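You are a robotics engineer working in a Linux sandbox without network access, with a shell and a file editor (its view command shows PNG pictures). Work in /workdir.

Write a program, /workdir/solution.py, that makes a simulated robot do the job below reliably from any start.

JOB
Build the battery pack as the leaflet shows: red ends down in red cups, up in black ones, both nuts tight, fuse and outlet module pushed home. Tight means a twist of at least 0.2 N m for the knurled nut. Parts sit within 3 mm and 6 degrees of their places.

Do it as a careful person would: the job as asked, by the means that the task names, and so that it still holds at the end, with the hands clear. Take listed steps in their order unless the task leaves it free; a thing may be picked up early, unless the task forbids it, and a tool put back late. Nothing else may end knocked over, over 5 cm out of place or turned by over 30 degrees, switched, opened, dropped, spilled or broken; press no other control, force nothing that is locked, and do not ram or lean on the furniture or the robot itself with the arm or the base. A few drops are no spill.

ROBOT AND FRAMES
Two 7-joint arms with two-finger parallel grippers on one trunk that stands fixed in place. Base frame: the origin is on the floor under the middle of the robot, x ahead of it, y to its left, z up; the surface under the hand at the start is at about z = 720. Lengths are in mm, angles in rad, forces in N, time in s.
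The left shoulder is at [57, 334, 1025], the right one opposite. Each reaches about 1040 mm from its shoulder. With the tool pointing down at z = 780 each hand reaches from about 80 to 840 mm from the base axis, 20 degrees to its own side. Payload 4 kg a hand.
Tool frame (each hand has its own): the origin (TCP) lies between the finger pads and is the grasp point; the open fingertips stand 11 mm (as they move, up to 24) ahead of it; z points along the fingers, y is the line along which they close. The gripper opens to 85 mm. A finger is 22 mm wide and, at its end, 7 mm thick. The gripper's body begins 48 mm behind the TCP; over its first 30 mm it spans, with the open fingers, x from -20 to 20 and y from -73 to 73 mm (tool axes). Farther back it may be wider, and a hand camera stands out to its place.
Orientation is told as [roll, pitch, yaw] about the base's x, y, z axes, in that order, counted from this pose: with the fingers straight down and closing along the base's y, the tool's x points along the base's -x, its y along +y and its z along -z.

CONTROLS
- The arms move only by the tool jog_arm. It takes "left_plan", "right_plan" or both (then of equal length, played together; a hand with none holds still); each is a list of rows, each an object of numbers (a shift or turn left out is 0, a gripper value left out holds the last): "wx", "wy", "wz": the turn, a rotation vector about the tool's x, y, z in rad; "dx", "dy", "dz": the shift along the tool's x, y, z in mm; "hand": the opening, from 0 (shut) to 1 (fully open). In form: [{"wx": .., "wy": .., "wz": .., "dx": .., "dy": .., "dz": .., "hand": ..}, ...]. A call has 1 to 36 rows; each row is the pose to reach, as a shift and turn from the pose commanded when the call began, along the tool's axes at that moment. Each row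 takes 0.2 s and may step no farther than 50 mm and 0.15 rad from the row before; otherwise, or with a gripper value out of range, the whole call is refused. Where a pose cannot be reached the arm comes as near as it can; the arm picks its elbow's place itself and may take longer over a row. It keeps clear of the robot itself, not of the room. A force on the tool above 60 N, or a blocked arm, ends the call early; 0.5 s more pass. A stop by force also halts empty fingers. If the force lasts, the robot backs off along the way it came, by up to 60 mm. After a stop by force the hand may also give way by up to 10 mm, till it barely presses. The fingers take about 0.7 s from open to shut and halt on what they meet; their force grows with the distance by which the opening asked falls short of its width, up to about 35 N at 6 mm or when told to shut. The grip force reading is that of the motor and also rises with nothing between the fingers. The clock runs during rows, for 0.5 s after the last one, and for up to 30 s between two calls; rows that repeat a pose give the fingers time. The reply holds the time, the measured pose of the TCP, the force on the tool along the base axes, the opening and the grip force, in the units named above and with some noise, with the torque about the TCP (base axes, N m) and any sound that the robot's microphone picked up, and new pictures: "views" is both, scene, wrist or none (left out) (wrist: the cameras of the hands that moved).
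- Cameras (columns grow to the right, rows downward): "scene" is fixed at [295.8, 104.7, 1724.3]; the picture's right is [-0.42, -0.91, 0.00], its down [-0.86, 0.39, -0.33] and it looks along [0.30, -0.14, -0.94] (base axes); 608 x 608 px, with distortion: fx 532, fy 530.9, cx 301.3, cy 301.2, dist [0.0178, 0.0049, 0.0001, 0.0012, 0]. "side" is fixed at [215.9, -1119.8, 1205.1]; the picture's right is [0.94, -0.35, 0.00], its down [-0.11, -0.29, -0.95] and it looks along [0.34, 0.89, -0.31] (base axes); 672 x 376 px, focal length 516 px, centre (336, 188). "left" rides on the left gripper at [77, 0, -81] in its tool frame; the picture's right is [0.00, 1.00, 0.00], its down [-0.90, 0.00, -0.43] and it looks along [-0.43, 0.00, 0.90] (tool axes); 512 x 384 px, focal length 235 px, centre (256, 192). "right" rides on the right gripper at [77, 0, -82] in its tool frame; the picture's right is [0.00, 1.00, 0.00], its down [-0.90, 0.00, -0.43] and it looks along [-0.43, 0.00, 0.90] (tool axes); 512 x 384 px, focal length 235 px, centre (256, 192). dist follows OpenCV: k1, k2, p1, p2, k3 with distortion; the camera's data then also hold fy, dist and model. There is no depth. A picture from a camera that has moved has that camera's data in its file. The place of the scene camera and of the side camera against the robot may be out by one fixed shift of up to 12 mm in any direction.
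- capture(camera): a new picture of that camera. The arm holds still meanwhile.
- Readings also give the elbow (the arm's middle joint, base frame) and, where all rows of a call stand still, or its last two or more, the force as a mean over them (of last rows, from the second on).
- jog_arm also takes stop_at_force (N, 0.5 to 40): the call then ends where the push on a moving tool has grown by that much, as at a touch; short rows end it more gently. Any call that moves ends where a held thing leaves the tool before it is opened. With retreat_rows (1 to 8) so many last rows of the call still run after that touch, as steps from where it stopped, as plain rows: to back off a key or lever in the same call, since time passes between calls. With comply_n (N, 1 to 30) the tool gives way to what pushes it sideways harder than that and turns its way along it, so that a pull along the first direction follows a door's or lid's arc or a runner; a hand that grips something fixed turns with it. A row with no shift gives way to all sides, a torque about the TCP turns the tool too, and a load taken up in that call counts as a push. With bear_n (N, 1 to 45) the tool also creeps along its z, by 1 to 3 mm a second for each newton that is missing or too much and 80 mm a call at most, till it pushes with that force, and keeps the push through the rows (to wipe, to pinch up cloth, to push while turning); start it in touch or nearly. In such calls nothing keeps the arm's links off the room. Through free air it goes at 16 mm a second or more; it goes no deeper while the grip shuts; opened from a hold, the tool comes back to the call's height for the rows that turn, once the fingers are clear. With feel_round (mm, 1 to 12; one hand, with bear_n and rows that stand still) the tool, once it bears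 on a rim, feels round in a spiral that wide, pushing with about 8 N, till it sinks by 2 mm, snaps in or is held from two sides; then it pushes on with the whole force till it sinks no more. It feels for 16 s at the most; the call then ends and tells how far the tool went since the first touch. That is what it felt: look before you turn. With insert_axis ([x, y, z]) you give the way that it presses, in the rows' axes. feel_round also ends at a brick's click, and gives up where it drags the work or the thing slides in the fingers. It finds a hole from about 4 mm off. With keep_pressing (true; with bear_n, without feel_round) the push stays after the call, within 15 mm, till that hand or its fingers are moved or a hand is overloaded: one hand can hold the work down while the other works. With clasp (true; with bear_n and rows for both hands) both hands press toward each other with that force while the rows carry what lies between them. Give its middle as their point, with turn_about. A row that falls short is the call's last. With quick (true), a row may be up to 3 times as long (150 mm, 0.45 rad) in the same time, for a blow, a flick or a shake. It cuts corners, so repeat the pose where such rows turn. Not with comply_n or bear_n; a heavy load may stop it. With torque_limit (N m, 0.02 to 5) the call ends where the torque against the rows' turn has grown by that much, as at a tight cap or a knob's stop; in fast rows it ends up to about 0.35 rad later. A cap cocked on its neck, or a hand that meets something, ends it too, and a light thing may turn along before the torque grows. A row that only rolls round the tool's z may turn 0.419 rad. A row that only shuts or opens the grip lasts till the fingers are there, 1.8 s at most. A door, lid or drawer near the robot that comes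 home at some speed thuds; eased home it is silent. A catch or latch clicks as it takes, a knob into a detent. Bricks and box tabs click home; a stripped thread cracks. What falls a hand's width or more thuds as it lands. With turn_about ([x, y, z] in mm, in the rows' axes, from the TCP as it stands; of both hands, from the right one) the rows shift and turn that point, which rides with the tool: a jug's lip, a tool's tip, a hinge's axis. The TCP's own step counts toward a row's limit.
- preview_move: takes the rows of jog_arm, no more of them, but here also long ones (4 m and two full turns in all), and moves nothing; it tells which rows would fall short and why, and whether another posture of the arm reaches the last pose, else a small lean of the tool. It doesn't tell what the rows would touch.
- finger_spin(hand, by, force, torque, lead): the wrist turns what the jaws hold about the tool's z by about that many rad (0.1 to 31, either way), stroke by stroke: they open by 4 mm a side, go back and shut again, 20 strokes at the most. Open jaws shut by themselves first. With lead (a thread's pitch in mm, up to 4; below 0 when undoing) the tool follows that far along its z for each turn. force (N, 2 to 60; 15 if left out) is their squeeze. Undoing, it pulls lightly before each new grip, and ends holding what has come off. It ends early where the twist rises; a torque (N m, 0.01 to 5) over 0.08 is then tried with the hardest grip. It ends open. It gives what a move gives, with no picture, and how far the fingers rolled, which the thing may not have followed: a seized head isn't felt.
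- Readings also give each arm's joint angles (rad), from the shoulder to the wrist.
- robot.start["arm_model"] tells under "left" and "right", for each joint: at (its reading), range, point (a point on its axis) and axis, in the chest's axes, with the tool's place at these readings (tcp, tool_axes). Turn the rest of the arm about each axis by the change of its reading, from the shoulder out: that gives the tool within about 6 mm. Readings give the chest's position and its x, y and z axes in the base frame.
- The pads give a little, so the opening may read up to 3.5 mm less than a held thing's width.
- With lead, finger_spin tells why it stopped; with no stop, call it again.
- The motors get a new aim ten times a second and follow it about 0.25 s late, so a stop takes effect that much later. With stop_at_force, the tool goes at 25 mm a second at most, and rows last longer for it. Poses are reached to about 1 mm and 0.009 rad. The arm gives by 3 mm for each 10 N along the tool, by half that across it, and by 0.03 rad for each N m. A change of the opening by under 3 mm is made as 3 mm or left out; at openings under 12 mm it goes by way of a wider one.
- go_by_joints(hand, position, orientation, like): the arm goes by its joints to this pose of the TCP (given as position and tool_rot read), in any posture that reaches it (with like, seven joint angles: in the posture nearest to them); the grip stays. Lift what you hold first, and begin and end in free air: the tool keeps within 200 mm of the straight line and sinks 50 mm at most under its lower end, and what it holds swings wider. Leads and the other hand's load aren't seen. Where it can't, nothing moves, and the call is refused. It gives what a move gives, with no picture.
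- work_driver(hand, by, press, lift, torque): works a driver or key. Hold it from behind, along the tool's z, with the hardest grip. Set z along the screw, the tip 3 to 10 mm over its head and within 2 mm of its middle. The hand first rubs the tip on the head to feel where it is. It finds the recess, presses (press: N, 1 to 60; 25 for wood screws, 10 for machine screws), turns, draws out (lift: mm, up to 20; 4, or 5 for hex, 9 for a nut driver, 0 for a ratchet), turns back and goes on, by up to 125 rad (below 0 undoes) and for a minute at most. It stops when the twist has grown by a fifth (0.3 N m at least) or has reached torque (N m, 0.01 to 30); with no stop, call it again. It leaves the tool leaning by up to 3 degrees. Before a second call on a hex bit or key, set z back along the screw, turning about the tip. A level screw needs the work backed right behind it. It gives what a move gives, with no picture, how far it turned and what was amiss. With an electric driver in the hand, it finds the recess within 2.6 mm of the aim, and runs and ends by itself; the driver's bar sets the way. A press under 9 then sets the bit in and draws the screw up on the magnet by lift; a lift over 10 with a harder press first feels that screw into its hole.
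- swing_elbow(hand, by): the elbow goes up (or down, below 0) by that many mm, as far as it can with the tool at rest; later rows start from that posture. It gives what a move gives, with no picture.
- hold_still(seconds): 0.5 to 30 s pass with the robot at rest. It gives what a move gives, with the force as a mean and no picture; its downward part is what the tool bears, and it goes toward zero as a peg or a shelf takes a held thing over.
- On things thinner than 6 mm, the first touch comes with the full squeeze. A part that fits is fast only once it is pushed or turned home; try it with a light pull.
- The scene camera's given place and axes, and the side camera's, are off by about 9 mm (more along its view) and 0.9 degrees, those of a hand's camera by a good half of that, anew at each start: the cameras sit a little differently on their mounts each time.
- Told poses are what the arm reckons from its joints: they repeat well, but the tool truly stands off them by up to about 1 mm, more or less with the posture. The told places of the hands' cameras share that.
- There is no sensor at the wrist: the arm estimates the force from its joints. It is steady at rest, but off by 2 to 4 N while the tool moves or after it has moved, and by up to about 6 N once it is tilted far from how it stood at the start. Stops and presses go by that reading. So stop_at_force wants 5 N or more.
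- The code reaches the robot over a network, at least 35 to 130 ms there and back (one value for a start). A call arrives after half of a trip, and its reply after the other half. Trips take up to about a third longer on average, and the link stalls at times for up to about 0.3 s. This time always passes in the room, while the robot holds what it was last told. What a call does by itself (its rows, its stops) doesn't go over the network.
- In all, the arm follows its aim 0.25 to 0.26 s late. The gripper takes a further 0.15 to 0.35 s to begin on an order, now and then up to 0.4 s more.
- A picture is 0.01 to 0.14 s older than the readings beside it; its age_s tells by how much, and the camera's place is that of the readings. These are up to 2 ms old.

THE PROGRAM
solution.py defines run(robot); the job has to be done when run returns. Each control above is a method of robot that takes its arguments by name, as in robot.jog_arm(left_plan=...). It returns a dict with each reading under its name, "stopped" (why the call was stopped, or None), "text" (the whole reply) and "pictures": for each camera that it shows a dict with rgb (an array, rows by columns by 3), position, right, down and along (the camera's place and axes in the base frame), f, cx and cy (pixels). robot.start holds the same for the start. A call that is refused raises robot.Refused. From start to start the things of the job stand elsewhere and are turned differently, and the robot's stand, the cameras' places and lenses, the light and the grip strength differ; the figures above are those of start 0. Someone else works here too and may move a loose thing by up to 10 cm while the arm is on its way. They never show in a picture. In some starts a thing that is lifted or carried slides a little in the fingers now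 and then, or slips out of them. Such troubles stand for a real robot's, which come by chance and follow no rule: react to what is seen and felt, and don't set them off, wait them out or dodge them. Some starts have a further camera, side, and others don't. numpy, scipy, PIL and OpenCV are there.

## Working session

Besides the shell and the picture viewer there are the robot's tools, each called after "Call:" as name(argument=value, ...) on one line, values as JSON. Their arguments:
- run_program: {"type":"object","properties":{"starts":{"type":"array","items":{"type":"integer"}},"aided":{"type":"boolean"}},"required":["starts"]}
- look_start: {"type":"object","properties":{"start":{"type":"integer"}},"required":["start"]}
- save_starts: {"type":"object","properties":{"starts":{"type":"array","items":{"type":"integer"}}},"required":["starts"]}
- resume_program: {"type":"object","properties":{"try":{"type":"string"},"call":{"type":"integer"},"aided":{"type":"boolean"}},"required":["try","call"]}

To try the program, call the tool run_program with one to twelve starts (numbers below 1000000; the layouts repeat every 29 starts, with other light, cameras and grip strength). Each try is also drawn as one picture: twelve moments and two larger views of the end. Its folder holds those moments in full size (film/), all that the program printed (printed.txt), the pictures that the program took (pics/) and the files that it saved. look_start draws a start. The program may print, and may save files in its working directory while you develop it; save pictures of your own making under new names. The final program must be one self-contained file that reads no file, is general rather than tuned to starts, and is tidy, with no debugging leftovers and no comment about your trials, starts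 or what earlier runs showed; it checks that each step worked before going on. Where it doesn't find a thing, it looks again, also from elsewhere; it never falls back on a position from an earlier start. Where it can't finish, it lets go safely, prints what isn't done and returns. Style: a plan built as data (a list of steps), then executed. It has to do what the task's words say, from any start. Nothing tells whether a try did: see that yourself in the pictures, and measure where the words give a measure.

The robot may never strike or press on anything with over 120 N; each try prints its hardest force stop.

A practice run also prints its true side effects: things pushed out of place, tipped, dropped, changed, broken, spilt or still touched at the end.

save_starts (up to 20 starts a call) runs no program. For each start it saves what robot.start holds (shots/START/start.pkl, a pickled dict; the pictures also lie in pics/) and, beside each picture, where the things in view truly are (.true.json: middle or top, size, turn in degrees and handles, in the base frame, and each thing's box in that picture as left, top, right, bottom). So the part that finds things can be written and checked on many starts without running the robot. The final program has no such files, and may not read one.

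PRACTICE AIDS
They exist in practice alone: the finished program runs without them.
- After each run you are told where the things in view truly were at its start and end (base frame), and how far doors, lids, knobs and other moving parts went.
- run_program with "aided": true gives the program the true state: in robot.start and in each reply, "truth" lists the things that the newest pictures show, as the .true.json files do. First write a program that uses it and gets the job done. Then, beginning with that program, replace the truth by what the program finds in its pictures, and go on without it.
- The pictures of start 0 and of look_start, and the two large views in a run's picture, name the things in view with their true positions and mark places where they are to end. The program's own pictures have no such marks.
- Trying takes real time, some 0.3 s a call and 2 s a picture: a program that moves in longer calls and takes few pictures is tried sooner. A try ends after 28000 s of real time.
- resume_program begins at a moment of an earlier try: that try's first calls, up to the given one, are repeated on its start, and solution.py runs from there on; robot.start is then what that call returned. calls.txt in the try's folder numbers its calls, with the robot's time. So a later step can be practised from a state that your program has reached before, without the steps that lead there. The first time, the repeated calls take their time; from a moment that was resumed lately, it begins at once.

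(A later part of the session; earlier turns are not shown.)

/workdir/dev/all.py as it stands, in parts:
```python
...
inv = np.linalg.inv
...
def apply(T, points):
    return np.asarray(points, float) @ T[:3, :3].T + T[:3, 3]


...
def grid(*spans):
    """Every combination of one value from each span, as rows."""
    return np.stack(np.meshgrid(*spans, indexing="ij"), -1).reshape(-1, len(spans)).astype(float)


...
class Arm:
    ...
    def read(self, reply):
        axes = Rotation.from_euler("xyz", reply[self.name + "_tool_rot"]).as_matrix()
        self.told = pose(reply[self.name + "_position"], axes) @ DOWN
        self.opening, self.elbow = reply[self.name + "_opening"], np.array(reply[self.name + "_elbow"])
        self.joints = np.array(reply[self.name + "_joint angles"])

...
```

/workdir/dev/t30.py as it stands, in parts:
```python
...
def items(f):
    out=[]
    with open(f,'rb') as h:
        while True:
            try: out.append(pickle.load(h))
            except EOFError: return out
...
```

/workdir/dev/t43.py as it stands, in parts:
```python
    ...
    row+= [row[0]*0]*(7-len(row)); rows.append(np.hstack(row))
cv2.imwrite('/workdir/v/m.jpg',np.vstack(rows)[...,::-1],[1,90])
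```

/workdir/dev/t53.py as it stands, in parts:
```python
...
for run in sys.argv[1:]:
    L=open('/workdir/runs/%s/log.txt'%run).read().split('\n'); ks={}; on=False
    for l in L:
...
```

```bash
cd /workdir; python dev/build.py -
```

```text
(no output)
```

Call:
run_program(starts=[61,62,63,64,65,66,67,68,69,70])

```text
start 61: the program ran to its end; ended at 1204 s after 594 calls; force stops 0; side effects: none; picture: runs/019_start61/film.png
truly, at the start (base frame, mm): lithium cell middle [656.0, 180.0, 764.0], turned -65.0 degrees; lithium cell middle [864.0, 73.0, 729.0], turned 89.0 degrees; lithium cell middle [637.0, 144.0, 764.0], turned 5.0 degrees; lithium cell middle [637.0, -46.0, 764.0], turned -92.0 degrees; lithium cell middle [630.0, 58.0, 764.0], turned -161.0 degrees; lithium cell middle [741.0, 195.0, 764.0], turned -122.0 degrees; lithium cell middle [556.0, 251.0, 764.0], turned -39.0 degrees; lithium cell middle [845.0, -205.0, 752.0], turned 54.0 degrees; spacer sleeve middle [744.0, 62.0, 760.0], turned -58.0 degrees; spacer sleeve middle [615.0, 94.0, 760.0], turned 140.0 degrees; cell holder middle [550.0, -10.0, 750.0], turned -90.0 degrees; red link middle [718.0, -271.0, 737.0], turned 75.0 degrees; blue link middle [751.0, -371.0, 737.0], turned 79.0 degrees; black link middle [770.0, -440.0, 737.0], turned -90.0 degrees; protection board middle [670.0, -400.0, 752.0], turned -90.0 degrees; knurled nut middle [821.0, -314.0, 739.0], turned -10.0 degrees
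truly, at the end (base frame, mm): lithium cell middle [703.0, -126.0, 773.0], turned 125.0 degrees; lithium cell middle [702.0, -181.0, 773.0], turned 87.0 degrees; lithium cell middle [703.0, -154.0, 773.0], turned -59.0 degrees; lithium cell middle [738.0, -100.0, 773.0], turned -47.0 degrees; lithium cell middle [703.0, -100.0, 773.0], turned 154.0 degrees; lithium cell middle [738.0, -126.0, 773.0], turned -164.0 degrees; lithium cell middle [738.0, -181.0, 773.0], turned 113.0 degrees; lithium cell middle [739.0, -154.0, 773.0], turned 83.0 degrees; spacer sleeve middle [720.0, -62.0, 769.0], turned -100.0 degrees; spacer sleeve middle [720.0, -219.0, 769.0], turned 126.0 degrees; cell holder middle [720.0, -140.0, 806.0], turned -90.0 degrees; red link middle [721.0, -99.0, 811.0], turned -90.0 degrees; blue link middle [721.0, -140.0, 811.0], turned 90.0 degrees; black link middle [720.0, -180.0, 811.0], turned 90.0 degrees; protection board middle [721.0, -140.0, 828.0], turned -90.0 degrees; knurled nut middle [720.0, -218.0, 829.0], turned 45.0 degrees
red link: the red link may have slid in the fingers
nut 1: the part slipped out of the fingers
nut 1: the nut is not where it was
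nut 2: the nut may have slid in the fingers
outlet module: the outlet may have slid in the fingers
END t1204 calls 594

start 62: the program ran to its end; ended at 1137 s after 500 calls; force stops 0; side effects: none; picture: runs/019_start62/film.png
truly, at the start (base frame, mm): lithium cell middle [629.0, 290.0, 764.0], turned 81.0 degrees; lithium cell middle [503.0, 188.0, 764.0], turned -132.0 degrees; lithium cell middle [809.0, 122.0, 764.0], turned 0.0 degrees; lithium cell middle [614.0, -92.0, 764.0], turned 46.0 degrees; lithium cell middle [866.0, 239.0, 729.0], turned -87.0 degrees; lithium cell middle [580.0, 209.0, 764.0], turned -87.0 degrees; lithium cell middle [651.0, 179.0, 764.0], turned -133.0 degrees; lithium cell middle [824.0, -4.0, 764.0], turned -17.0 degrees; spacer sleeve middle [497.0, 128.0, 760.0], turned 66.0 degrees; spacer sleeve middle [643.0, 112.0, 760.0], turned -68.0 degrees; cell holder middle [550.0, 40.0, 750.0], turned -90.0 degrees; red link middle [736.0, -227.0, 737.0], turned -152.0 degrees; blue link middle [770.0, -320.0, 737.0], turned -90.0 degrees; black link middle [770.0, -390.0, 737.0], turned -90.0 degrees; protection board middle [670.0, -350.0, 752.0], turned -90.0 degrees; knurled nut middle [564.0, -223.0, 739.0], turned -2.0 degrees
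truly, at the end (base frame, mm): lithium cell middle [736.0, -77.0, 773.0], turned -6.0 degrees; lithium cell middle [736.0, -130.0, 773.0], turned -153.0 degrees; lithium cell middle [736.0, -103.0, 773.0], turned -45.0 degrees; lithium cell middle [736.0, -50.0, 773.0], turned 91.0 degrees; lithium cell middle [700.0, -130.0, 773.0], turned -123.0 degrees; lithium cell middle [699.0, -76.0, 773.0], turned 146.0 degrees; lithium cell middle [700.0, -103.0, 773.0], turned -163.0 degrees; lithium cell middle [700.0, -49.0, 773.0], turned -18.0 degrees; spacer sleeve middle [717.0, -168.0, 769.0], turned 50.0 degrees; spacer sleeve middle [719.0, -12.0, 769.0], turned -113.0 degrees; cell holder middle [718.0, -90.0, 806.0], turned -91.0 degrees; red link middle [718.0, -50.0, 811.0], turned -90.0 degrees; blue link middle [718.0, -90.0, 811.0], turned -90.0 degrees; black link middle [718.0, -131.0, 811.0], turned 89.0 degrees; protection board middle [718.0, -90.0, 828.0], turned -91.0 degrees; knurled nut middle [717.0, -168.0, 829.0], turned -34.0 degrees
fuse: the fuse may have slid in the fingers
outlet module: the outlet may have slid in the fingers
END t1138 calls 500

start 63: the program ran to its end; ended at 1205 s after 594 calls; force stops 0; side effects: none; picture: runs/019_start63/film.png
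truly, at the start (base frame, mm): lithium cell middle [748.0, 160.0, 764.0], turned -33.0 degrees; lithium cell middle [813.0, 151.0, 764.0], turned -21.0 degrees; lithium cell middle [828.0, 220.0, 764.0], turned 148.0 degrees; lithium cell middle [789.0, -201.0, 764.0], turned 38.0 degrees; lithium cell middle [702.0, 292.0, 729.0], turned 180.0 degrees; lithium cell middle [527.0, 232.0, 764.0], turned -78.0 degrees; lithium cell middle [651.0, 88.0, 764.0], turned -168.0 degrees; lithium cell middle [629.0, 2.0, 764.0], turned -44.0 degrees; spacer sleeve middle [613.0, 234.0, 760.0], turned -74.0 degrees; spacer sleeve middle [492.0, -91.0, 760.0], turned 17.0 degrees; cell holder middle [550.0, -10.0, 750.0], turned -90.0 degrees; red link middle [599.0, -230.0, 737.0], turned 2.0 degrees; blue link middle [770.0, -370.0, 737.0], turned -90.0 degrees; black link middle [770.0, -440.0, 737.0], turned -90.0 degrees; protection board middle [670.0, -400.0, 752.0], turned -90.0 degrees; knurled nut middle [511.0, -477.0, 739.0], turned 35.0 degrees
truly, at the end (base frame, mm): lithium cell middle [702.0, -154.0, 773.0], turned -78.0 degrees; lithium cell middle [738.0, -127.0, 773.0], turned 96.0 degrees; lithium cell middle [702.0, -180.0, 773.0], turned -28.0 degrees; lithium cell middle [702.0, -100.0, 773.0], turned 62.0 degrees; lithium cell middle [738.0, -181.0, 773.0], turned -72.0 degrees; lithium cell middle [702.0, -127.0, 773.0], turned 168.0 degrees; lithium cell middle [738.0, -153.0, 773.0], turned 162.0 degrees; lithium cell middle [739.0, -100.0, 773.0], turned 1.0 degrees; spacer sleeve middle [721.0, -218.0, 769.0], turned -117.0 degrees; spacer sleeve middle [720.0, -63.0, 769.0], turned 61.0 degrees; cell holder middle [720.0, -140.0, 806.0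], turned -90.0 degrees; red link middle [721.0, -99.0, 811.0], turned 90.0 degrees; blue link middle [720.0, -140.0, 811.0], turned 90.0 degrees; black link middle [721.0, -180.0, 811.0], turned 90.0 degrees; protection board middle [721.0, -141.0, 828.0], turned -90.0 degrees; knurled nut middle [720.0, -218.0, 829.0], turned 30.0 degrees
fuse: the fuse may have slid in the fingers
fuse: the part slipped out of the fingers
fuse: the fuse may have slid in the fingers
fuse: the fuse may have slid in the fingers
outlet module: the part slipped out of the fingers
END t1205 calls 594

start 64: the program ran to its end; ended at 1189 s after 593 calls; force stops 0; side effects: none; picture: runs/019_start64/film.png
truly, at the start (base frame, mm): lithium cell middle [862.0, 21.0, 735.0], turned 135.0 degrees; lithium cell middle [844.0, 117.0, 752.0], turned 7.0 degrees; lithium cell middle [655.0, 99.0, 764.0], turned -30.0 degrees; lithium cell middle [825.0, -168.0, 764.0], turned -58.0 degrees; lithium cell middle [542.0, 59.0, 764.0], turned 98.0 degrees; lithium cell middle [658.0, 178.0, 764.0], turned 118.0 degrees; lithium cell middle [585.0, 179.0, 764.0], turned -53.0 degrees; lithium cell middle [863.0, -205.0, 752.0], turned -171.0 degrees; spacer sleeve middle [541.0, 207.0, 760.0], turned 73.0 degrees; spacer sleeve middle [659.0, 33.0, 760.0], turned -8.0 degrees; cell holder middle [550.0, -60.0, 750.0], turned -90.0 degrees; red link middle [630.0, -270.0, 737.0], turned 42.0 degrees; blue link middle [770.0, -420.0, 737.0], turned -90.0 degrees; black link middle [590.0, -386.0, 737.0], turned 21.0 degrees; protection board middle [670.0, -450.0, 752.0], turned -90.0 degrees; knurled nut middle [550.0, -220.0, 739.0], turned -90.0 degrees
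truly, at the end (base frame, mm): lithium cell middle [737.0, -232.0, 773.0], turned 58.0 degrees; lithium cell middle [738.0, -179.0, 773.0], turned 68.0 degrees; lithium cell middle [738.0, -206.0, 773.0], turned -120.0 degrees; lithium cell middle [702.0, -152.0, 773.0], turned -58.0 degrees; lithium cell middle [738.0, -152.0, 773.0], turned 116.0 degrees; lithium cell middle [702.0, -232.0, 773.0], turned 165.0 degrees; lithium cell middle [702.0, -179.0, 773.0], turned 66.0 degrees; lithium cell middle [702.0, -206.0, 773.0], turned -171.0 degrees; spacer sleeve middle [719.0, -270.0, 769.0], turned 41.0 degrees; spacer sleeve middle [720.0, -114.0, 769.0], turned -113.0 degrees; cell holder middle [720.0, -192.0, 806.0], turned -91.0 degrees; red link middle [720.0, -151.0, 811.0], turned 90.0 degrees; blue link middle [721.0, -191.0, 811.0], turned 89.0 degrees; black link middle [720.0, -232.0, 811.0], turned 90.0 degrees; protection board middle [720.0, -193.0, 828.0], turned -90.0 degrees; knurled nut middle [720.0, -114.0, 829.0], turned -134.0 degrees
cell 7, red end down: the cell may have slid in the fingers
sleeve 1: the sleeve may have slid in the fingers
board: something has been moved
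fuse: the fuse may have slid in the fingers
fuse: the fuse may have slid in the fingers
outlet module: the outlet may have slid in the fingers
END t1189 calls 593

start 65: the program ran to its end; ended at 1233 s after 609 calls; force stops 0; side effects: none; picture: runs/019_start65/film.png
truly, at the start (base frame, mm): lithium cell middle [740.0, 278.0, 764.0], turned -141.0 degrees; lithium cell middle [501.0, 294.0, 764.0], turned -26.0 degrees; lithium cell middle [633.0, 346.0, 764.0], turned 66.0 degrees; lithium cell middle [820.0, 0.0, 764.0], turned -39.0 degrees; lithium cell middle [716.0, 393.0, 729.0], turned -1.0 degrees; lithium cell middle [680.0, 173.0, 764.0], turned 57.0 degrees; lithium cell middle [552.0, 259.0, 764.0], turned 104.0 degrees; lithium cell middle [869.0, 136.0, 752.0], turned 77.0 degrees; spacer sleeve middle [572.0, 211.0, 760.0], turned -64.0 degrees; spacer sleeve middle [825.0, 292.0, 760.0], turned 38.0 degrees; cell holder middle [550.0, 90.0, 750.0], turned -90.0 degrees; red link middle [766.0, -171.0, 737.0], turned -108.0 degrees; blue link middle [770.0, -270.0, 737.0], turned -90.0 degrees; black link middle [763.0, -332.0, 737.0], turned 99.0 degrees; protection board middle [670.0, -300.0, 752.0], turned -90.0 degrees; knurled nut middle [512.0, -65.0, 739.0], turned -11.0 degrees
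truly, at the end (base frame, mm): lithium cell middle [738.0, -53.0, 773.0], turned 170.0 degrees; lithium cell middle [702.0, -26.0, 773.0], turned 128.0 degrees; lithium cell middle [702.0, 1.0, 773.0], turned 97.0 degrees; lithium cell middle [738.0, -81.0, 773.0], turned 68.0 degrees; lithium cell middle [738.0, -26.0, 773.0], turned 86.0 degrees; lithium cell middle [738.0, 0.0, 773.0], turned 42.0 degrees; lithium cell middle [702.0, -53.0, 773.0], turned 106.0 degrees; lithium cell middle [701.0, -80.0, 773.0], turned -137.0 degrees; spacer sleeve middle [720.0, 38.0, 769.0], turned -108.0 degrees; spacer sleeve middle [720.0, -118.0, 769.0], turned 7.0 degrees; cell holder middle [720.0, -39.0, 806.0], turned -90.0 degrees; red link middle [720.0, 1.0, 811.0], turned -90.0 degrees; blue link middle [720.0, -39.0, 811.0], turned -90.0 degrees; black link middle [720.0, -80.0, 811.0], turned -90.0 degrees; protection board middle [720.0, -39.0, 828.0], turned -90.0 degrees; knurled nut middle [719.0, 38.0, 829.0], turned -22.0 degrees
cell 5, red end up: the part slipped out of the fingers
cell 6, red end up: the cell may have slid in the fingers
cell 6, red end up: the part slipped out of the fingers
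nut 1: the nut is not where it was
END t1233 calls 609

start 66: the program ran to its end; ended at 1210 s after 591 calls; force stops 0; side effects: none; picture: runs/019_start66/film.png
truly, at the start (base frame, mm): lithium cell middle [622.0, 203.0, 764.0], turned -68.0 degrees; lithium cell middle [733.0, 260.0, 764.0], turned 120.0 degrees; lithium cell middle [660.0, 320.0, 752.0], turned 72.0 degrees; lithium cell middle [786.0, 11.0, 764.0], turned -43.0 degrees; lithium cell middle [510.0, 258.0, 764.0], turned -163.0 degrees; lithium cell middle [655.0, 279.0, 764.0], turned -174.0 degrees; lithium cell middle [673.0, 242.0, 764.0], turned 166.0 degrees; lithium cell middle [638.0, -91.0, 764.0], turned 83.0 degrees; spacer sleeve middle [696.0, 345.0, 727.0], turned -6.0 degrees; spacer sleeve middle [553.0, 219.0, 760.0], turned 135.0 degrees; cell holder middle [550.0, 40.0, 750.0], turned -90.0 degrees; red link middle [770.0, -250.0, 737.0], turned -90.0 degrees; blue link middle [760.0, -353.0, 737.0], turned 89.0 degrees; black link middle [617.0, -204.0, 737.0], turned -56.0 degrees; protection board middle [670.0, -350.0, 752.0], turned -90.0 degrees; knurled nut middle [511.0, -296.0, 739.0], turned 33.0 degrees
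truly, at the end (base frame, mm): lithium cell middle [737.0, -103.0, 773.0], turned -110.0 degrees; lithium cell middle [701.0, -104.0, 773.0], turned 91.0 degrees; lithium cell middle [701.0, -76.0, 773.0], turned 19.0 degrees; lithium cell middle [700.0, -49.0, 773.0], turned -42.0 degrees; lithium cell middle [738.0, -130.0, 773.0], turned -122.0 degrees; lithium cell middle [701.0, -130.0, 773.0], turned -4.0 degrees; lithium cell middle [736.0, -76.0, 773.0], turned -90.0 degrees; lithium cell middle [736.0, -49.0, 773.0], turned 144.0 degrees; spacer sleeve middle [718.0, -11.0, 769.0], turned 93.0 degrees; cell holder middle [719.0, -89.0, 806.0], turned -89.0 degrees; red link middle [719.0, -49.0, 811.0], turned -89.0 degrees; blue link middle [719.0, -89.0, 811.0], turned -89.0 degrees; black link middle [719.0, -130.0, 811.0], turned -90.0 degrees; protection board middle [719.0, -89.0, 829.0], turned -89.0 degrees; knurled nut middle [720.0, -168.0, 829.0], turned 159.0 degrees; knurled nut middle [718.0, -12.0, 829.0], turned -86.0 degrees
cell 3, red end down: the part slipped out of the fingers
sleeve 2: the sleeve is not where it was
board: the part slipped out of the fingers
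fuse: the fuse may have slid in the fingers
outlet module: the outlet may have slid in the fingers
END t1210 calls 591

start 67: the program ran to its end; ended at 1312 s after 520 calls; force stops 0; side effects: none; picture: runs/019_start67/film.png
truly, at the start (base frame, mm): lithium cell middle [817.0, 119.0, 764.0], turned -34.0 degrees; lithium cell middle [662.0, 116.0, 764.0], turned -26.0 degrees; lithium cell middle [659.0, 226.0, 764.0], turned -53.0 degrees; lithium cell middle [846.0, 9.0, 752.0], turned -61.0 degrees; lithium cell middle [780.0, 120.0, 764.0], turned 93.0 degrees; lithium cell middle [500.0, 200.0, 764.0], turned -143.0 degrees; lithium cell middle [750.0, 154.0, 764.0], turned -6.0 degrees; lithium cell middle [875.0, -199.0, 752.0], turned 36.0 degrees; spacer sleeve middle [492.0, 25.0, 760.0], turned 67.0 degrees; spacer sleeve middle [597.0, 243.0, 760.0], turned 143.0 degrees; cell holder middle [550.0, -10.0, 750.0], turned -90.0 degrees; red link middle [770.0, -300.0, 737.0], turned -90.0 degrees; blue link middle [770.0, -370.0, 737.0], turned -90.0 degrees; black link middle [770.0, -440.0, 737.0], turned -90.0 degrees; protection board middle [670.0, -400.0, 752.0], turned -90.0 degrees; knurled nut middle [550.0, -170.0, 739.0], turned -90.0 degrees
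truly, at the end (base frame, mm): lithium cell middle [739.0, -126.0, 773.0], turned 107.0 degrees; lithium cell middle [739.0, -100.0, 773.0], turned -26.0 degrees; lithium cell middle [702.0, -126.0, 773.0], turned 68.0 degrees; lithium cell middle [702.0, -153.0, 773.0], turned -78.0 degrees; lithium cell middle [738.0, -180.0, 773.0], turned 162.0 degrees; lithium cell middle [738.0, -154.0, 773.0], turned -173.0 degrees; lithium cell middle [702.0, -180.0, 773.0], turned 124.0 degrees; lithium cell middle [703.0, -99.0, 773.0], turned 35.0 degrees; spacer sleeve middle [722.0, -62.0, 769.0], turned 98.0 degrees; spacer sleeve middle [720.0, -217.0, 769.0], turned 98.0 degrees; cell holder middle [720.0, -140.0, 806.0], turned -91.0 degrees; red link middle [721.0, -99.0, 811.0], turned -91.0 degrees; blue link middle [720.0, -140.0, 811.0], turned 89.0 degrees; black link middle [720.0, -180.0, 811.0], turned 89.0 degrees; protection board middle [720.0, -140.0, 828.0], turned -91.0 degrees; knurled nut middle [721.0, -62.0, 829.0], turned -117.0 degrees
cell 7, red end down: the cell may have slid in the fingers
cell 8, red end down: the cell may have slid in the fingers
END t1312 calls 520

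start 68: the program ran to its end; ended at 1163 s after 583 calls; force stops 0; side effects: none; picture: runs/019_start68/film.png
truly, at the start (base frame, mm): lithium cell middle [645.0, 351.0, 764.0], turned -141.0 degrees; lithium cell middle [871.0, 252.0, 729.0], turned -90.0 degrees; lithium cell middle [654.0, 158.0, 764.0], turned -119.0 degrees; lithium cell middle [802.0, -72.0, 764.0], turned -19.0 degrees; lithium cell middle [514.0, 393.0, 729.0], turned 179.0 degrees; lithium cell middle [518.0, 208.0, 764.0], turned -8.0 degrees; lithium cell middle [740.0, 339.0, 764.0], turned 72.0 degrees; lithium cell middle [636.0, 108.0, 764.0], turned -23.0 degrees; spacer sleeve middle [531.0, 307.0, 760.0], turned -95.0 degrees; spacer sleeve middle [754.0, 299.0, 760.0], turned 2.0 degrees; cell holder middle [550.0, 90.0, 750.0], turned -90.0 degrees; red link middle [578.0, -265.0, 737.0], turned 111.0 degrees; blue link middle [770.0, -270.0, 737.0], turned -90.0 degrees; black link middle [770.0, -340.0, 737.0], turned -90.0 degrees; protection board middle [670.0, -300.0, 752.0], turned -90.0 degrees; knurled nut middle [607.0, -119.0, 739.0], turned 1.0 degrees
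truly, at the end (base frame, mm): lithium cell middle [703.0, -24.0, 773.0], turned -161.0 degrees; lithium cell middle [701.0, -78.0, 773.0], turned -56.0 degrees; lithium cell middle [738.0, -53.0, 773.0], turned -150.0 degrees; lithium cell middle [739.0, 1.0, 773.0], turned 40.0 degrees; lithium cell middle [738.0, -80.0, 773.0], turned -155.0 degrees; lithium cell middle [702.0, -52.0, 773.0], turned -24.0 degrees; lithium cell middle [703.0, 2.0, 773.0], turned 101.0 degrees; lithium cell middle [739.0, -26.0, 773.0], turned 97.0 degrees; spacer sleeve middle [719.0, -116.0, 769.0], turned 34.0 degrees; spacer sleeve middle [722.0, 40.0, 769.0], turned -60.0 degrees; cell holder middle [720.0, -39.0, 806.0], turned -91.0 degrees; red link middle [721.0, 2.0, 811.0], turned 89.0 degrees; blue link middle [721.0, -38.0, 811.0], turned -91.0 degrees; black link middle [719.0, -79.0, 811.0], turned 89.0 degrees; protection board middle [720.0, -38.0, 828.0], turned -91.0 degrees; knurled nut middle [722.0, 39.0, 829.0], turned 19.0 degrees
red link: the red link may have slid in the fingers
fuse: the fuse may have slid in the fingers
END t1163 calls 583

start 69: the program ran to its end; ended at 1074 s after 545 calls; force stops 0; side effects: none; picture: runs/019_start69/film.png
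truly, at the start (base frame, mm): lithium cell middle [609.0, 137.0, 764.0], turned 61.0 degrees; lithium cell middle [744.0, 116.0, 764.0], turned -29.0 degrees; lithium cell middle [724.0, 200.0, 764.0], turned 63.0 degrees; lithium cell middle [804.0, -179.0, 764.0], turned -172.0 degrees; lithium cell middle [822.0, 168.0, 764.0], turned 160.0 degrees; lithium cell middle [616.0, 175.0, 764.0], turned -129.0 degrees; lithium cell middle [668.0, 127.0, 764.0], turned -110.0 degrees; lithium cell middle [657.0, -168.0, 764.0], turned -6.0 degrees; spacer sleeve middle [824.0, 79.0, 760.0], turned 135.0 degrees; spacer sleeve middle [493.0, -67.0, 760.0], turned 29.0 degrees; cell holder middle [550.0, -10.0, 750.0], turned -90.0 degrees; red link middle [770.0, -300.0, 737.0], turned -90.0 degrees; blue link middle [608.0, -242.0, 737.0], turned 129.0 degrees; black link middle [784.0, -366.0, 737.0], turned 128.0 degrees; protection board middle [670.0, -400.0, 752.0], turned -90.0 degrees; knurled nut middle [550.0, -170.0, 739.0], turned -90.0 degrees
truly, at the end (base frame, mm): lithium cell middle [737.0, -153.0, 773.0], turned 16.0 degrees; lithium cell middle [737.0, -126.0, 773.0], turned 104.0 degrees; lithium cell middle [702.0, -180.0, 773.0], turned -123.0 degrees; lithium cell middle [702.0, -100.0, 773.0], turned -157.0 degrees; lithium cell middle [738.0, -181.0, 773.0], turned -100.0 degrees; lithium cell middle [701.0, -127.0, 773.0], turned 64.0 degrees; lithium cell middle [702.0, -154.0, 773.0], turned -170.0 degrees; lithium cell middle [737.0, -100.0, 773.0], turned 69.0 degrees; spacer sleeve middle [720.0, -218.0, 769.0], turned 154.0 degrees; spacer sleeve middle [720.0, -62.0, 769.0], turned 75.0 degrees; cell holder middle [720.0,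 -140.0, 806.0], turned -90.0 degrees; red link middle [719.0, -100.0, 811.0], turned -90.0 degrees; blue link middle [719.0, -140.0, 811.0], turned -90.0 degrees; black link middle [720.0, -181.0, 811.0], turned -90.0 degrees; protection board middle [720.0, -140.0, 828.0], turned -90.0 degrees; knurled nut middle [720.0, -218.0, 829.0], turned -126.0 degrees
cell 4, red end down: the cell may have slid in the fingers
cell 8, red end down: the cell may have slid in the fingers
black link: the black link may have slid in the fingers
black link: the black link may have slid in the fingers
fuse: the fuse may have slid in the fingers
END t1074 calls 545

start 70: the program ran to its end; ended at 1078 s after 528 calls; force stops 0; side effects: none; picture: runs/019_start70/film.png
truly, at the start (base frame, mm): lithium cell middle [676.0, 148.0, 764.0], turned 20.0 degrees; lithium cell middle [821.0, 169.0, 764.0], turned 51.0 degrees; lithium cell middle [679.0, 216.0, 764.0], turned 139.0 degrees; lithium cell middle [804.0, -155.0, 764.0], turned 154.0 degrees; lithium cell middle [791.0, 298.0, 764.0], turned 76.0 degrees; lithium cell middle [828.0, 267.0, 764.0], turned -12.0 degrees; lithium cell middle [509.0, 194.0, 764.0], turned -92.0 degrees; lithium cell middle [860.0, -5.0, 752.0], turned -95.0 degrees; spacer sleeve middle [718.0, 229.0, 760.0], turned -48.0 degrees; spacer sleeve middle [732.0, 126.0, 760.0], turned 67.0 degrees; cell holder middle [550.0, 40.0, 750.0], turned -90.0 degrees; red link middle [598.0, -330.0, 737.0], turned -133.0 degrees; blue link middle [775.0, -256.0, 737.0], turned -49.0 degrees; black link middle [770.0, -390.0, 737.0], turned -90.0 degrees; protection board middle [670.0, -350.0, 752.0], turned -90.0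 degrees; knurled nut middle [550.0, -120.0, 739.0], turned -90.0 degrees
truly, at the end (base frame, mm): lithium cell middle [699.0, -49.0, 773.0], turned -24.0 degrees; lithium cell middle [737.0, -129.0, 773.0], turned 24.0 degrees; lithium cell middle [736.0, -76.0, 773.0], turned -63.0 degrees; lithium cell middle [735.0, -49.0, 773.0], turned -145.0 degrees; lithium cell middle [736.0, -103.0, 773.0], turned 16.0 degrees; lithium cell middle [700.0, -76.0, 773.0], turned 72.0 degrees; lithium cell middle [700.0, -102.0, 773.0], turned -121.0 degrees; lithium cell middle [700.0, -129.0, 773.0], turned -9.0 degrees; spacer sleeve middle [720.0, -167.0, 769.0], turned -76.0 degrees; spacer sleeve middle [717.0, -12.0, 769.0], turned 24.0 degrees; cell holder middle [718.0, -89.0, 806.0], turned -89.0 degrees; red link middle [718.0, -49.0, 811.0], turned -89.0 degrees; blue link middle [719.0, -89.0, 811.0], turned 91.0 degrees; black link middle [719.0, -129.0, 811.0], turned 91.0 degrees; protection board middle [719.0, -90.0, 828.0], turned -89.0 degrees; knurled nut middle [719.0, -167.0, 829.0], turned -135.0 degrees
fuse: the fuse may have slid in the fingers
fuse: the fuse may have slid in the fingers
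END t1078 calls 528
```

```bash
cd /workdir; ls runs/019_start61 | head; ls runs/019_start61/film; for s in 61 62 63 64 65 66 67 68 69 70; do echo == $s; awk '/STEP nut 1/{on=1} on' runs/019_start$s/log.txt | grep -E "STEP|GAUGE|sink h|      > (st|th|en)|!!" | grep -v touch | sed -E 's/drift.*//; s/base \[.*//; s/ call [0-9]+//' | cut -c1-110 | tr -s ' ' | tr '\n' ';' | cut -c1-1100; echo; done
```

```text
calls.txt
film
film.png
g013.jpg
g014.jpg
g015.jpg
g016.jpg
g017.jpg
g018.jpg
g019.jpg
00_0s.png
01_61s.png
02_100s.png
03_126s.png
04_173s.png
05_242s.png
06_335s.png
07_460s.png
08_680s.png
09_839s.png
10_1061s.png
11_1204s.png
== 61
STEP nut 1 t505; > stopped in row 11 (right hand): the held thing left the tool {'heard': 'thud'} ;!! nut 1: the part slipped out of the fingers;!! nut 1: the nut is not where it was; sink h 0.2 ; GAUGE 5.75 ; > the twist at the wrist rose to the torque asked for {'fingers rolled': 8.552, 'strokes': 5} ; GAUGE 0.25 ;STEP nut 2 t798;!! nut 2: the nut may have slid in the fingers; sink h -0.3 ; sink h 7.6 ; sink h -0.2 ; GAUGE 6.00 ; > the twist at the wrist rose to the torque asked for {'fingers rolled': 5.096, 'strokes': 4} ; GAUGE -0.50 ;STEP fuse t1100; sink h 7.1 ; sink h -0.0 ; sink h 1.4 ; sink h 1.3 ;STEP outlet module t1146;!! outlet module: the outlet may have slid in the fingers; sink h 8.7 ; > stopped in row 14 (right hand): the force on the tool changed by as much as was asked {'heard': 'snap'; sink h 1.1 ; sink h 1.6 ; sink h 1.4 ;

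== 62
STEP nut 1 t476; sink h 0.6 ; GAUGE 5.75 ; > the twist at the wrist rose to the torque asked for {'fingers rolled': 5.306, 'strokes': 5} ; GAUGE 0.50 ;STEP nut 2 t752; sink h 0.5 ; GAUGE 6.00 ; > the twist at the wrist rose to the torque asked for {'fingers rolled': 0.035, 'strokes': 2} ; GAUGE 0.50 ;STEP fuse t992;!! fuse: the fuse may have slid in the fingers; sink h 6.6 ; sink h -0.1 ; sink h 1.6 ; sink h 1.7 ;STEP outlet module t1060;!! outlet module: the outlet may have slid in the fingers; sink h 10.5 ; sink h 9.6 ; sink h 5.8 ; > stopped in row 12 (right hand): the force on the tool changed by as much as was asked {'heard': 'snap'; sink h 0.0 ; sink h 2.2 ; sink h 2.0 ;

== 63
STEP nut 1 t504; sink h -0.3 ; GAUGE 5.50 ; > the twist at the wrist rose to the torque asked for {'fingers rolled': 9.477, 'strokes': 6} ; GAUGE -0.25 ;STEP nut 2 t723; sink h 8.5 ; sink h 8.3 ; sink h 0.1 ; GAUGE 5.75 ; > the twist at the wrist rose to the torque asked for {'fingers rolled': 6.964, 'strokes': 5} ; GAUGE 1.00 ;STEP fuse t945;!! fuse: the fuse may have slid in the fingers; > stopped in row 1 (right hand): the held thing left the tool {'heard': 'thud'} ;!! fuse: the part slipped out of the fingers;!! fuse: the fuse may have slid in the fingers;!! fuse: the fuse may have slid in the fingers; sink h 7.4 ; > stopped in row 13 (right hand): the force on the tool changed by as much as was asked {'heard': 'snap'; sink h 1.1 ; sink h 1.5 ; sink h 1.2 ;STEP outlet module t1116; > stopped in row 9 (right hand): the held thing left the tool {'heard': 'thud'} ;!! outlet module: the part slipped out of the fingers; sink h 7.7 ; > stopped in row 13 (right hand): the force on the tool changed by as much as was asked {'heard': 'snap'; sink h 1.0 ; sink h 1.7 ; sink h 1.6 ;

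== 64
STEP nut 1 t603; sink h 1.2 ; GAUGE 5.75 ; > the twist at the wrist rose to the torque asked for {'fingers rolled': 8.849, 'strokes': 5} ; GAUGE 0.50 ;STEP nut 2 t806; sink h 0.6 ; GAUGE 6.00 ; > the twist at the wrist rose to the torque asked for {'fingers rolled': 6.493, 'strokes': 5} ; GAUGE -0.75 ;STEP fuse t1023;!! fuse: the fuse may have slid in the fingers;!! fuse: the fuse may have slid in the fingers; sink h 9.6 ; > stopped in row 13 (right hand): the force on the tool changed by as much as was asked {'heard': 'snap'; sink h 0.7 ; sink h 1.8 ; sink h 1.6 ;STEP outlet module t1109;!! outlet module: the outlet may have slid in the fingers; sink h 10.6 ; sink h 9.8 ; sink h 4.1 ; > stopped in row 11 (right hand): the force on the tool changed by as much as was asked {'heard': 'snap'; sink h 1.6 ; sink h 1.8 ; sink h 1.7 ;

== 65
STEP nut 1 t632;!! nut 1: the nut is not where it was; sink h 0.6 ; GAUGE 6.50 ; > the twist at the wrist rose to the torque asked for {'fingers rolled': 7.854, 'strokes': 5} ; GAUGE 0.50 ;STEP nut 2 t888; sink h 0.4 ; GAUGE 6.00 ; > the twist at the wrist rose to the torque asked for {'fingers rolled': 0.035, 'strokes': 2} ; GAUGE -0.75 ;STEP fuse t1128; sink h 17.4 ; sink h 7.3 ; > stopped in row 13 (left hand): the force on the tool changed by as much as was asked {'heard': 'snap'}; sink h 0.1 ; sink h 2.1 ; sink h 1.9 ;STEP outlet module t1183; sink h 7.6 ; > stopped in row 13 (right hand): the force on the tool changed by as much as was asked {'heard': 'snap'; sink h 0.8 ; sink h 1.7 ; sink h 1.6 ;

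== 66
STEP nut 1 t639; sink h 0.9 ; GAUGE 5.75 ; > the twist at the wrist rose to the torque asked for {'fingers rolled': 9.111, 'strokes': 9} ; GAUGE 0.75 ;STEP nut 2 t890; sink h 6.8 ; sink h -0.6 ; GAUGE 5.75 ; > the twist at the wrist rose to the torque asked for {'fingers rolled': 4.852, 'strokes': 4} ; GAUGE -0.50 ;STEP fuse t1094;!! fuse: the fuse may have slid in the fingers; sink h 11.0 ; > stopped in row 15 (right hand): the force on the tool changed by as much as was asked {'heard': 'snap'; sink h 0.8 ; sink h 1.1 ; sink h 1.1 ;STEP outlet module t1153;!! outlet module: the outlet may have slid in the fingers; sink h 8.1 ; > stopped in row 13 (right hand): the force on the tool changed by as much as was asked {'heard': 'snap'; sink h 0.6 ; sink h 2.0 ; sink h 1.9 ;

== 67
STEP nut 1 t525; sink h 0.6 ; GAUGE 5.50 ; > the twist at the wrist rose to the torque asked for {'fingers rolled': 4.259, 'strokes': 5} ; GAUGE -0.25 ;STEP nut 2 t957; sink h 0.2 ; GAUGE 5.75 ; > the twist at the wrist rose to the torque asked for {'fingers rolled': 4.276, 'strokes': 5} ; GAUGE 0.25 ;STEP fuse t1232; sink h 5.6 ; > stopped in row 12 (right hand): the force on the tool changed by as much as was asked {'heard': 'snap'; sink h 0.2 ; sink h 1.3 ; sink h 1.2 ;STEP outlet module t1272; sink h 7.6 ; > stopped in row 13 (right hand): the force on the tool changed by as much as was asked {'heard': 'snap'; sink h 1.0 ; sink h 1.8 ; sink h 1.8 ;

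== 68
STEP nut 1 t559; sink h 0.2 ; GAUGE 6.50 ; > the twist at the wrist rose to the torque asked for {'fingers rolled': 10.088, 'strokes': 7} ; GAUGE 0.75 ;STEP nut 2 t787; sink h 0.4 ; GAUGE 6.25 ; > the twist at the wrist rose to the torque asked for {'fingers rolled': 9.652, 'strokes': 6} ; GAUGE 1.75 ;STEP fuse t1010;!! fuse: the fuse may have slid in the fingers; sink h 5.9 ; > stopped in row 12 (right hand): the force on the tool changed by as much as was asked {'heard': 'snap'; sink h -0.2 ; sink h 2.3 ; sink h 2.4 ;STEP outlet module t1118; sink h 8.5 ; > stopped in row 14 (right hand): the force on the tool changed by as much as was asked {'heard': 'snap'; sink h 1.6 ; sink h 2.1 ; sink h 1.7 ;

== 69
STEP nut 1 t549; sink h 0.7 ; GAUGE 5.50 ; > the twist at the wrist rose to the torque asked for {'fingers rolled': 9.652, 'strokes': 6} ; GAUGE 0.25 ;STEP nut 2 t766; sink h 0.8 ; GAUGE 6.00 ; > the twist at the wrist rose to the torque asked for {'fingers rolled': 6.964, 'strokes': 5} ; GAUGE 0.50 ;STEP fuse t985;!! fuse: the fuse may have slid in the fingers; sink h 8.0 ; > stopped in row 10 (right hand): the force on the tool changed by as much as was asked {'heard': 'snap'; sink h 0.6 ; sink h 1.7 ; sink h 1.7 ;STEP outlet module t1036; sink h 7.8 ; > stopped in row 13 (right hand): the force on the tool changed by as much as was asked {'heard': 'snap'; sink h 0.9 ; sink h 1.8 ; sink h 1.7 ;

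== 70
STEP nut 1 t500; sink h 0.7 ; GAUGE 5.75 ; > the twist at the wrist rose to the torque asked for {'fingers rolled': 9.146, 'strokes': 5} ; GAUGE 1.00 ;STEP nut 2 t706; sink h 0.4 ; GAUGE 5.75 ; > the twist at the wrist rose to the torque asked for {'fingers rolled': 10.088, 'strokes': 6} ; GAUGE 0.25 ;STEP fuse t926;!! fuse: the fuse may have slid in the fingers;!! fuse: the fuse may have slid in the fingers; sink h 15.8 ; sink h 5.7 ; > stopped in row 12 (left hand): the force on the tool changed by as much as was asked {'heard': 'snap'}; sink h 0.7 ; sink h 1.5 ; sink h 1.4 ;STEP outlet module t1037; sink h 8.0 ; > stopped in row 13 (right hand): the force on the tool changed by as much as was asked {'heard': 'snap'; sink h 1.3 ; sink h 2.0 ; sink h 1.8 ;
```

View /workdir/runs/019_start66/film.png

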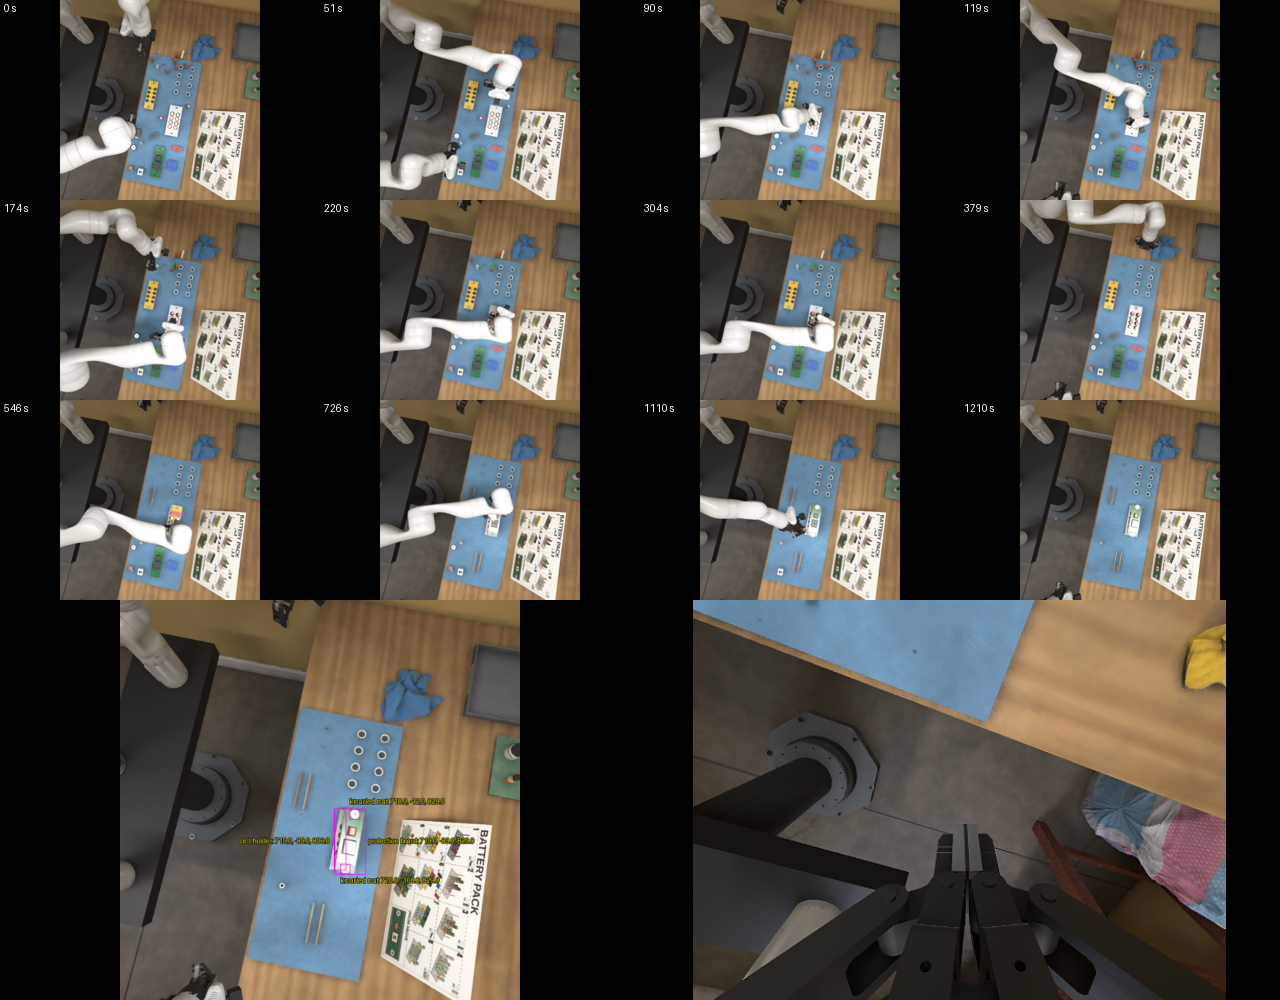

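```bash
cd /workdir/dev; cat > endview.py <<'E'
from t30 import *
import re
def crop(e,half=75,z=775,size=300):
    p=dict(e['pic']); rgb=cv2.imdecode(p['rgb'],1); d=e['state']; base=d['things'][d['pack'][0]][1]; F=e['tool']@d['arms'][e['arm']=='right']['mount']
    L=apply(inv(F),apply(base,grid([-40,40],[-half,half],[z-732-30,z-732+30]))); px=L[:,:2]/L[:,2:]*235+[256,192]
    lo=np.clip(px.min(0),0,[500,370]).astype(int); hi=np.clip(px.max(0),10,[512,384]).astype(int); im=rgb[lo[1]:hi[1],lo[0]:hi[0],::-1]
    k=size/max(im.shape[:2]); im=cv2.resize(im,None,fx=k,fy=k,interpolation=cv2.INTER_CUBIC); out=np.zeros((size+2,size+2,3),np.uint8); out[:im.shape[0],:im.shape[1]]=im; return out
cols=[]
for run in sys.argv[1:]:
    E=[e for e in items('/workdir/runs/%s/views.pkl'%run) if e['state']]; log=open('/workdir/runs/%s/log.txt'%run).read()
    k=int(re.search(r'v(\d+) follow base',log[log.index('STEP sleeve 1'):])[1])
    a=crop(next(e for e in E if e['k']==k)); b=crop(E[-1],100,830); cv2.putText(a,run[4:],(3,15),0,.5,(0,255,255),1); cols.append(np.vstack([a,b]))
while len(cols)%5: cols.append(0*cols[0])
cv2.imwrite('/workdir/v/m.jpg',np.vstack([np.hstack(cols[i:i+5]) for i in range(0,len(cols),5)]),[1,90])
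E
python endview.py $(cd ../runs; ls -d 019*)
```

```text
(no output)
```

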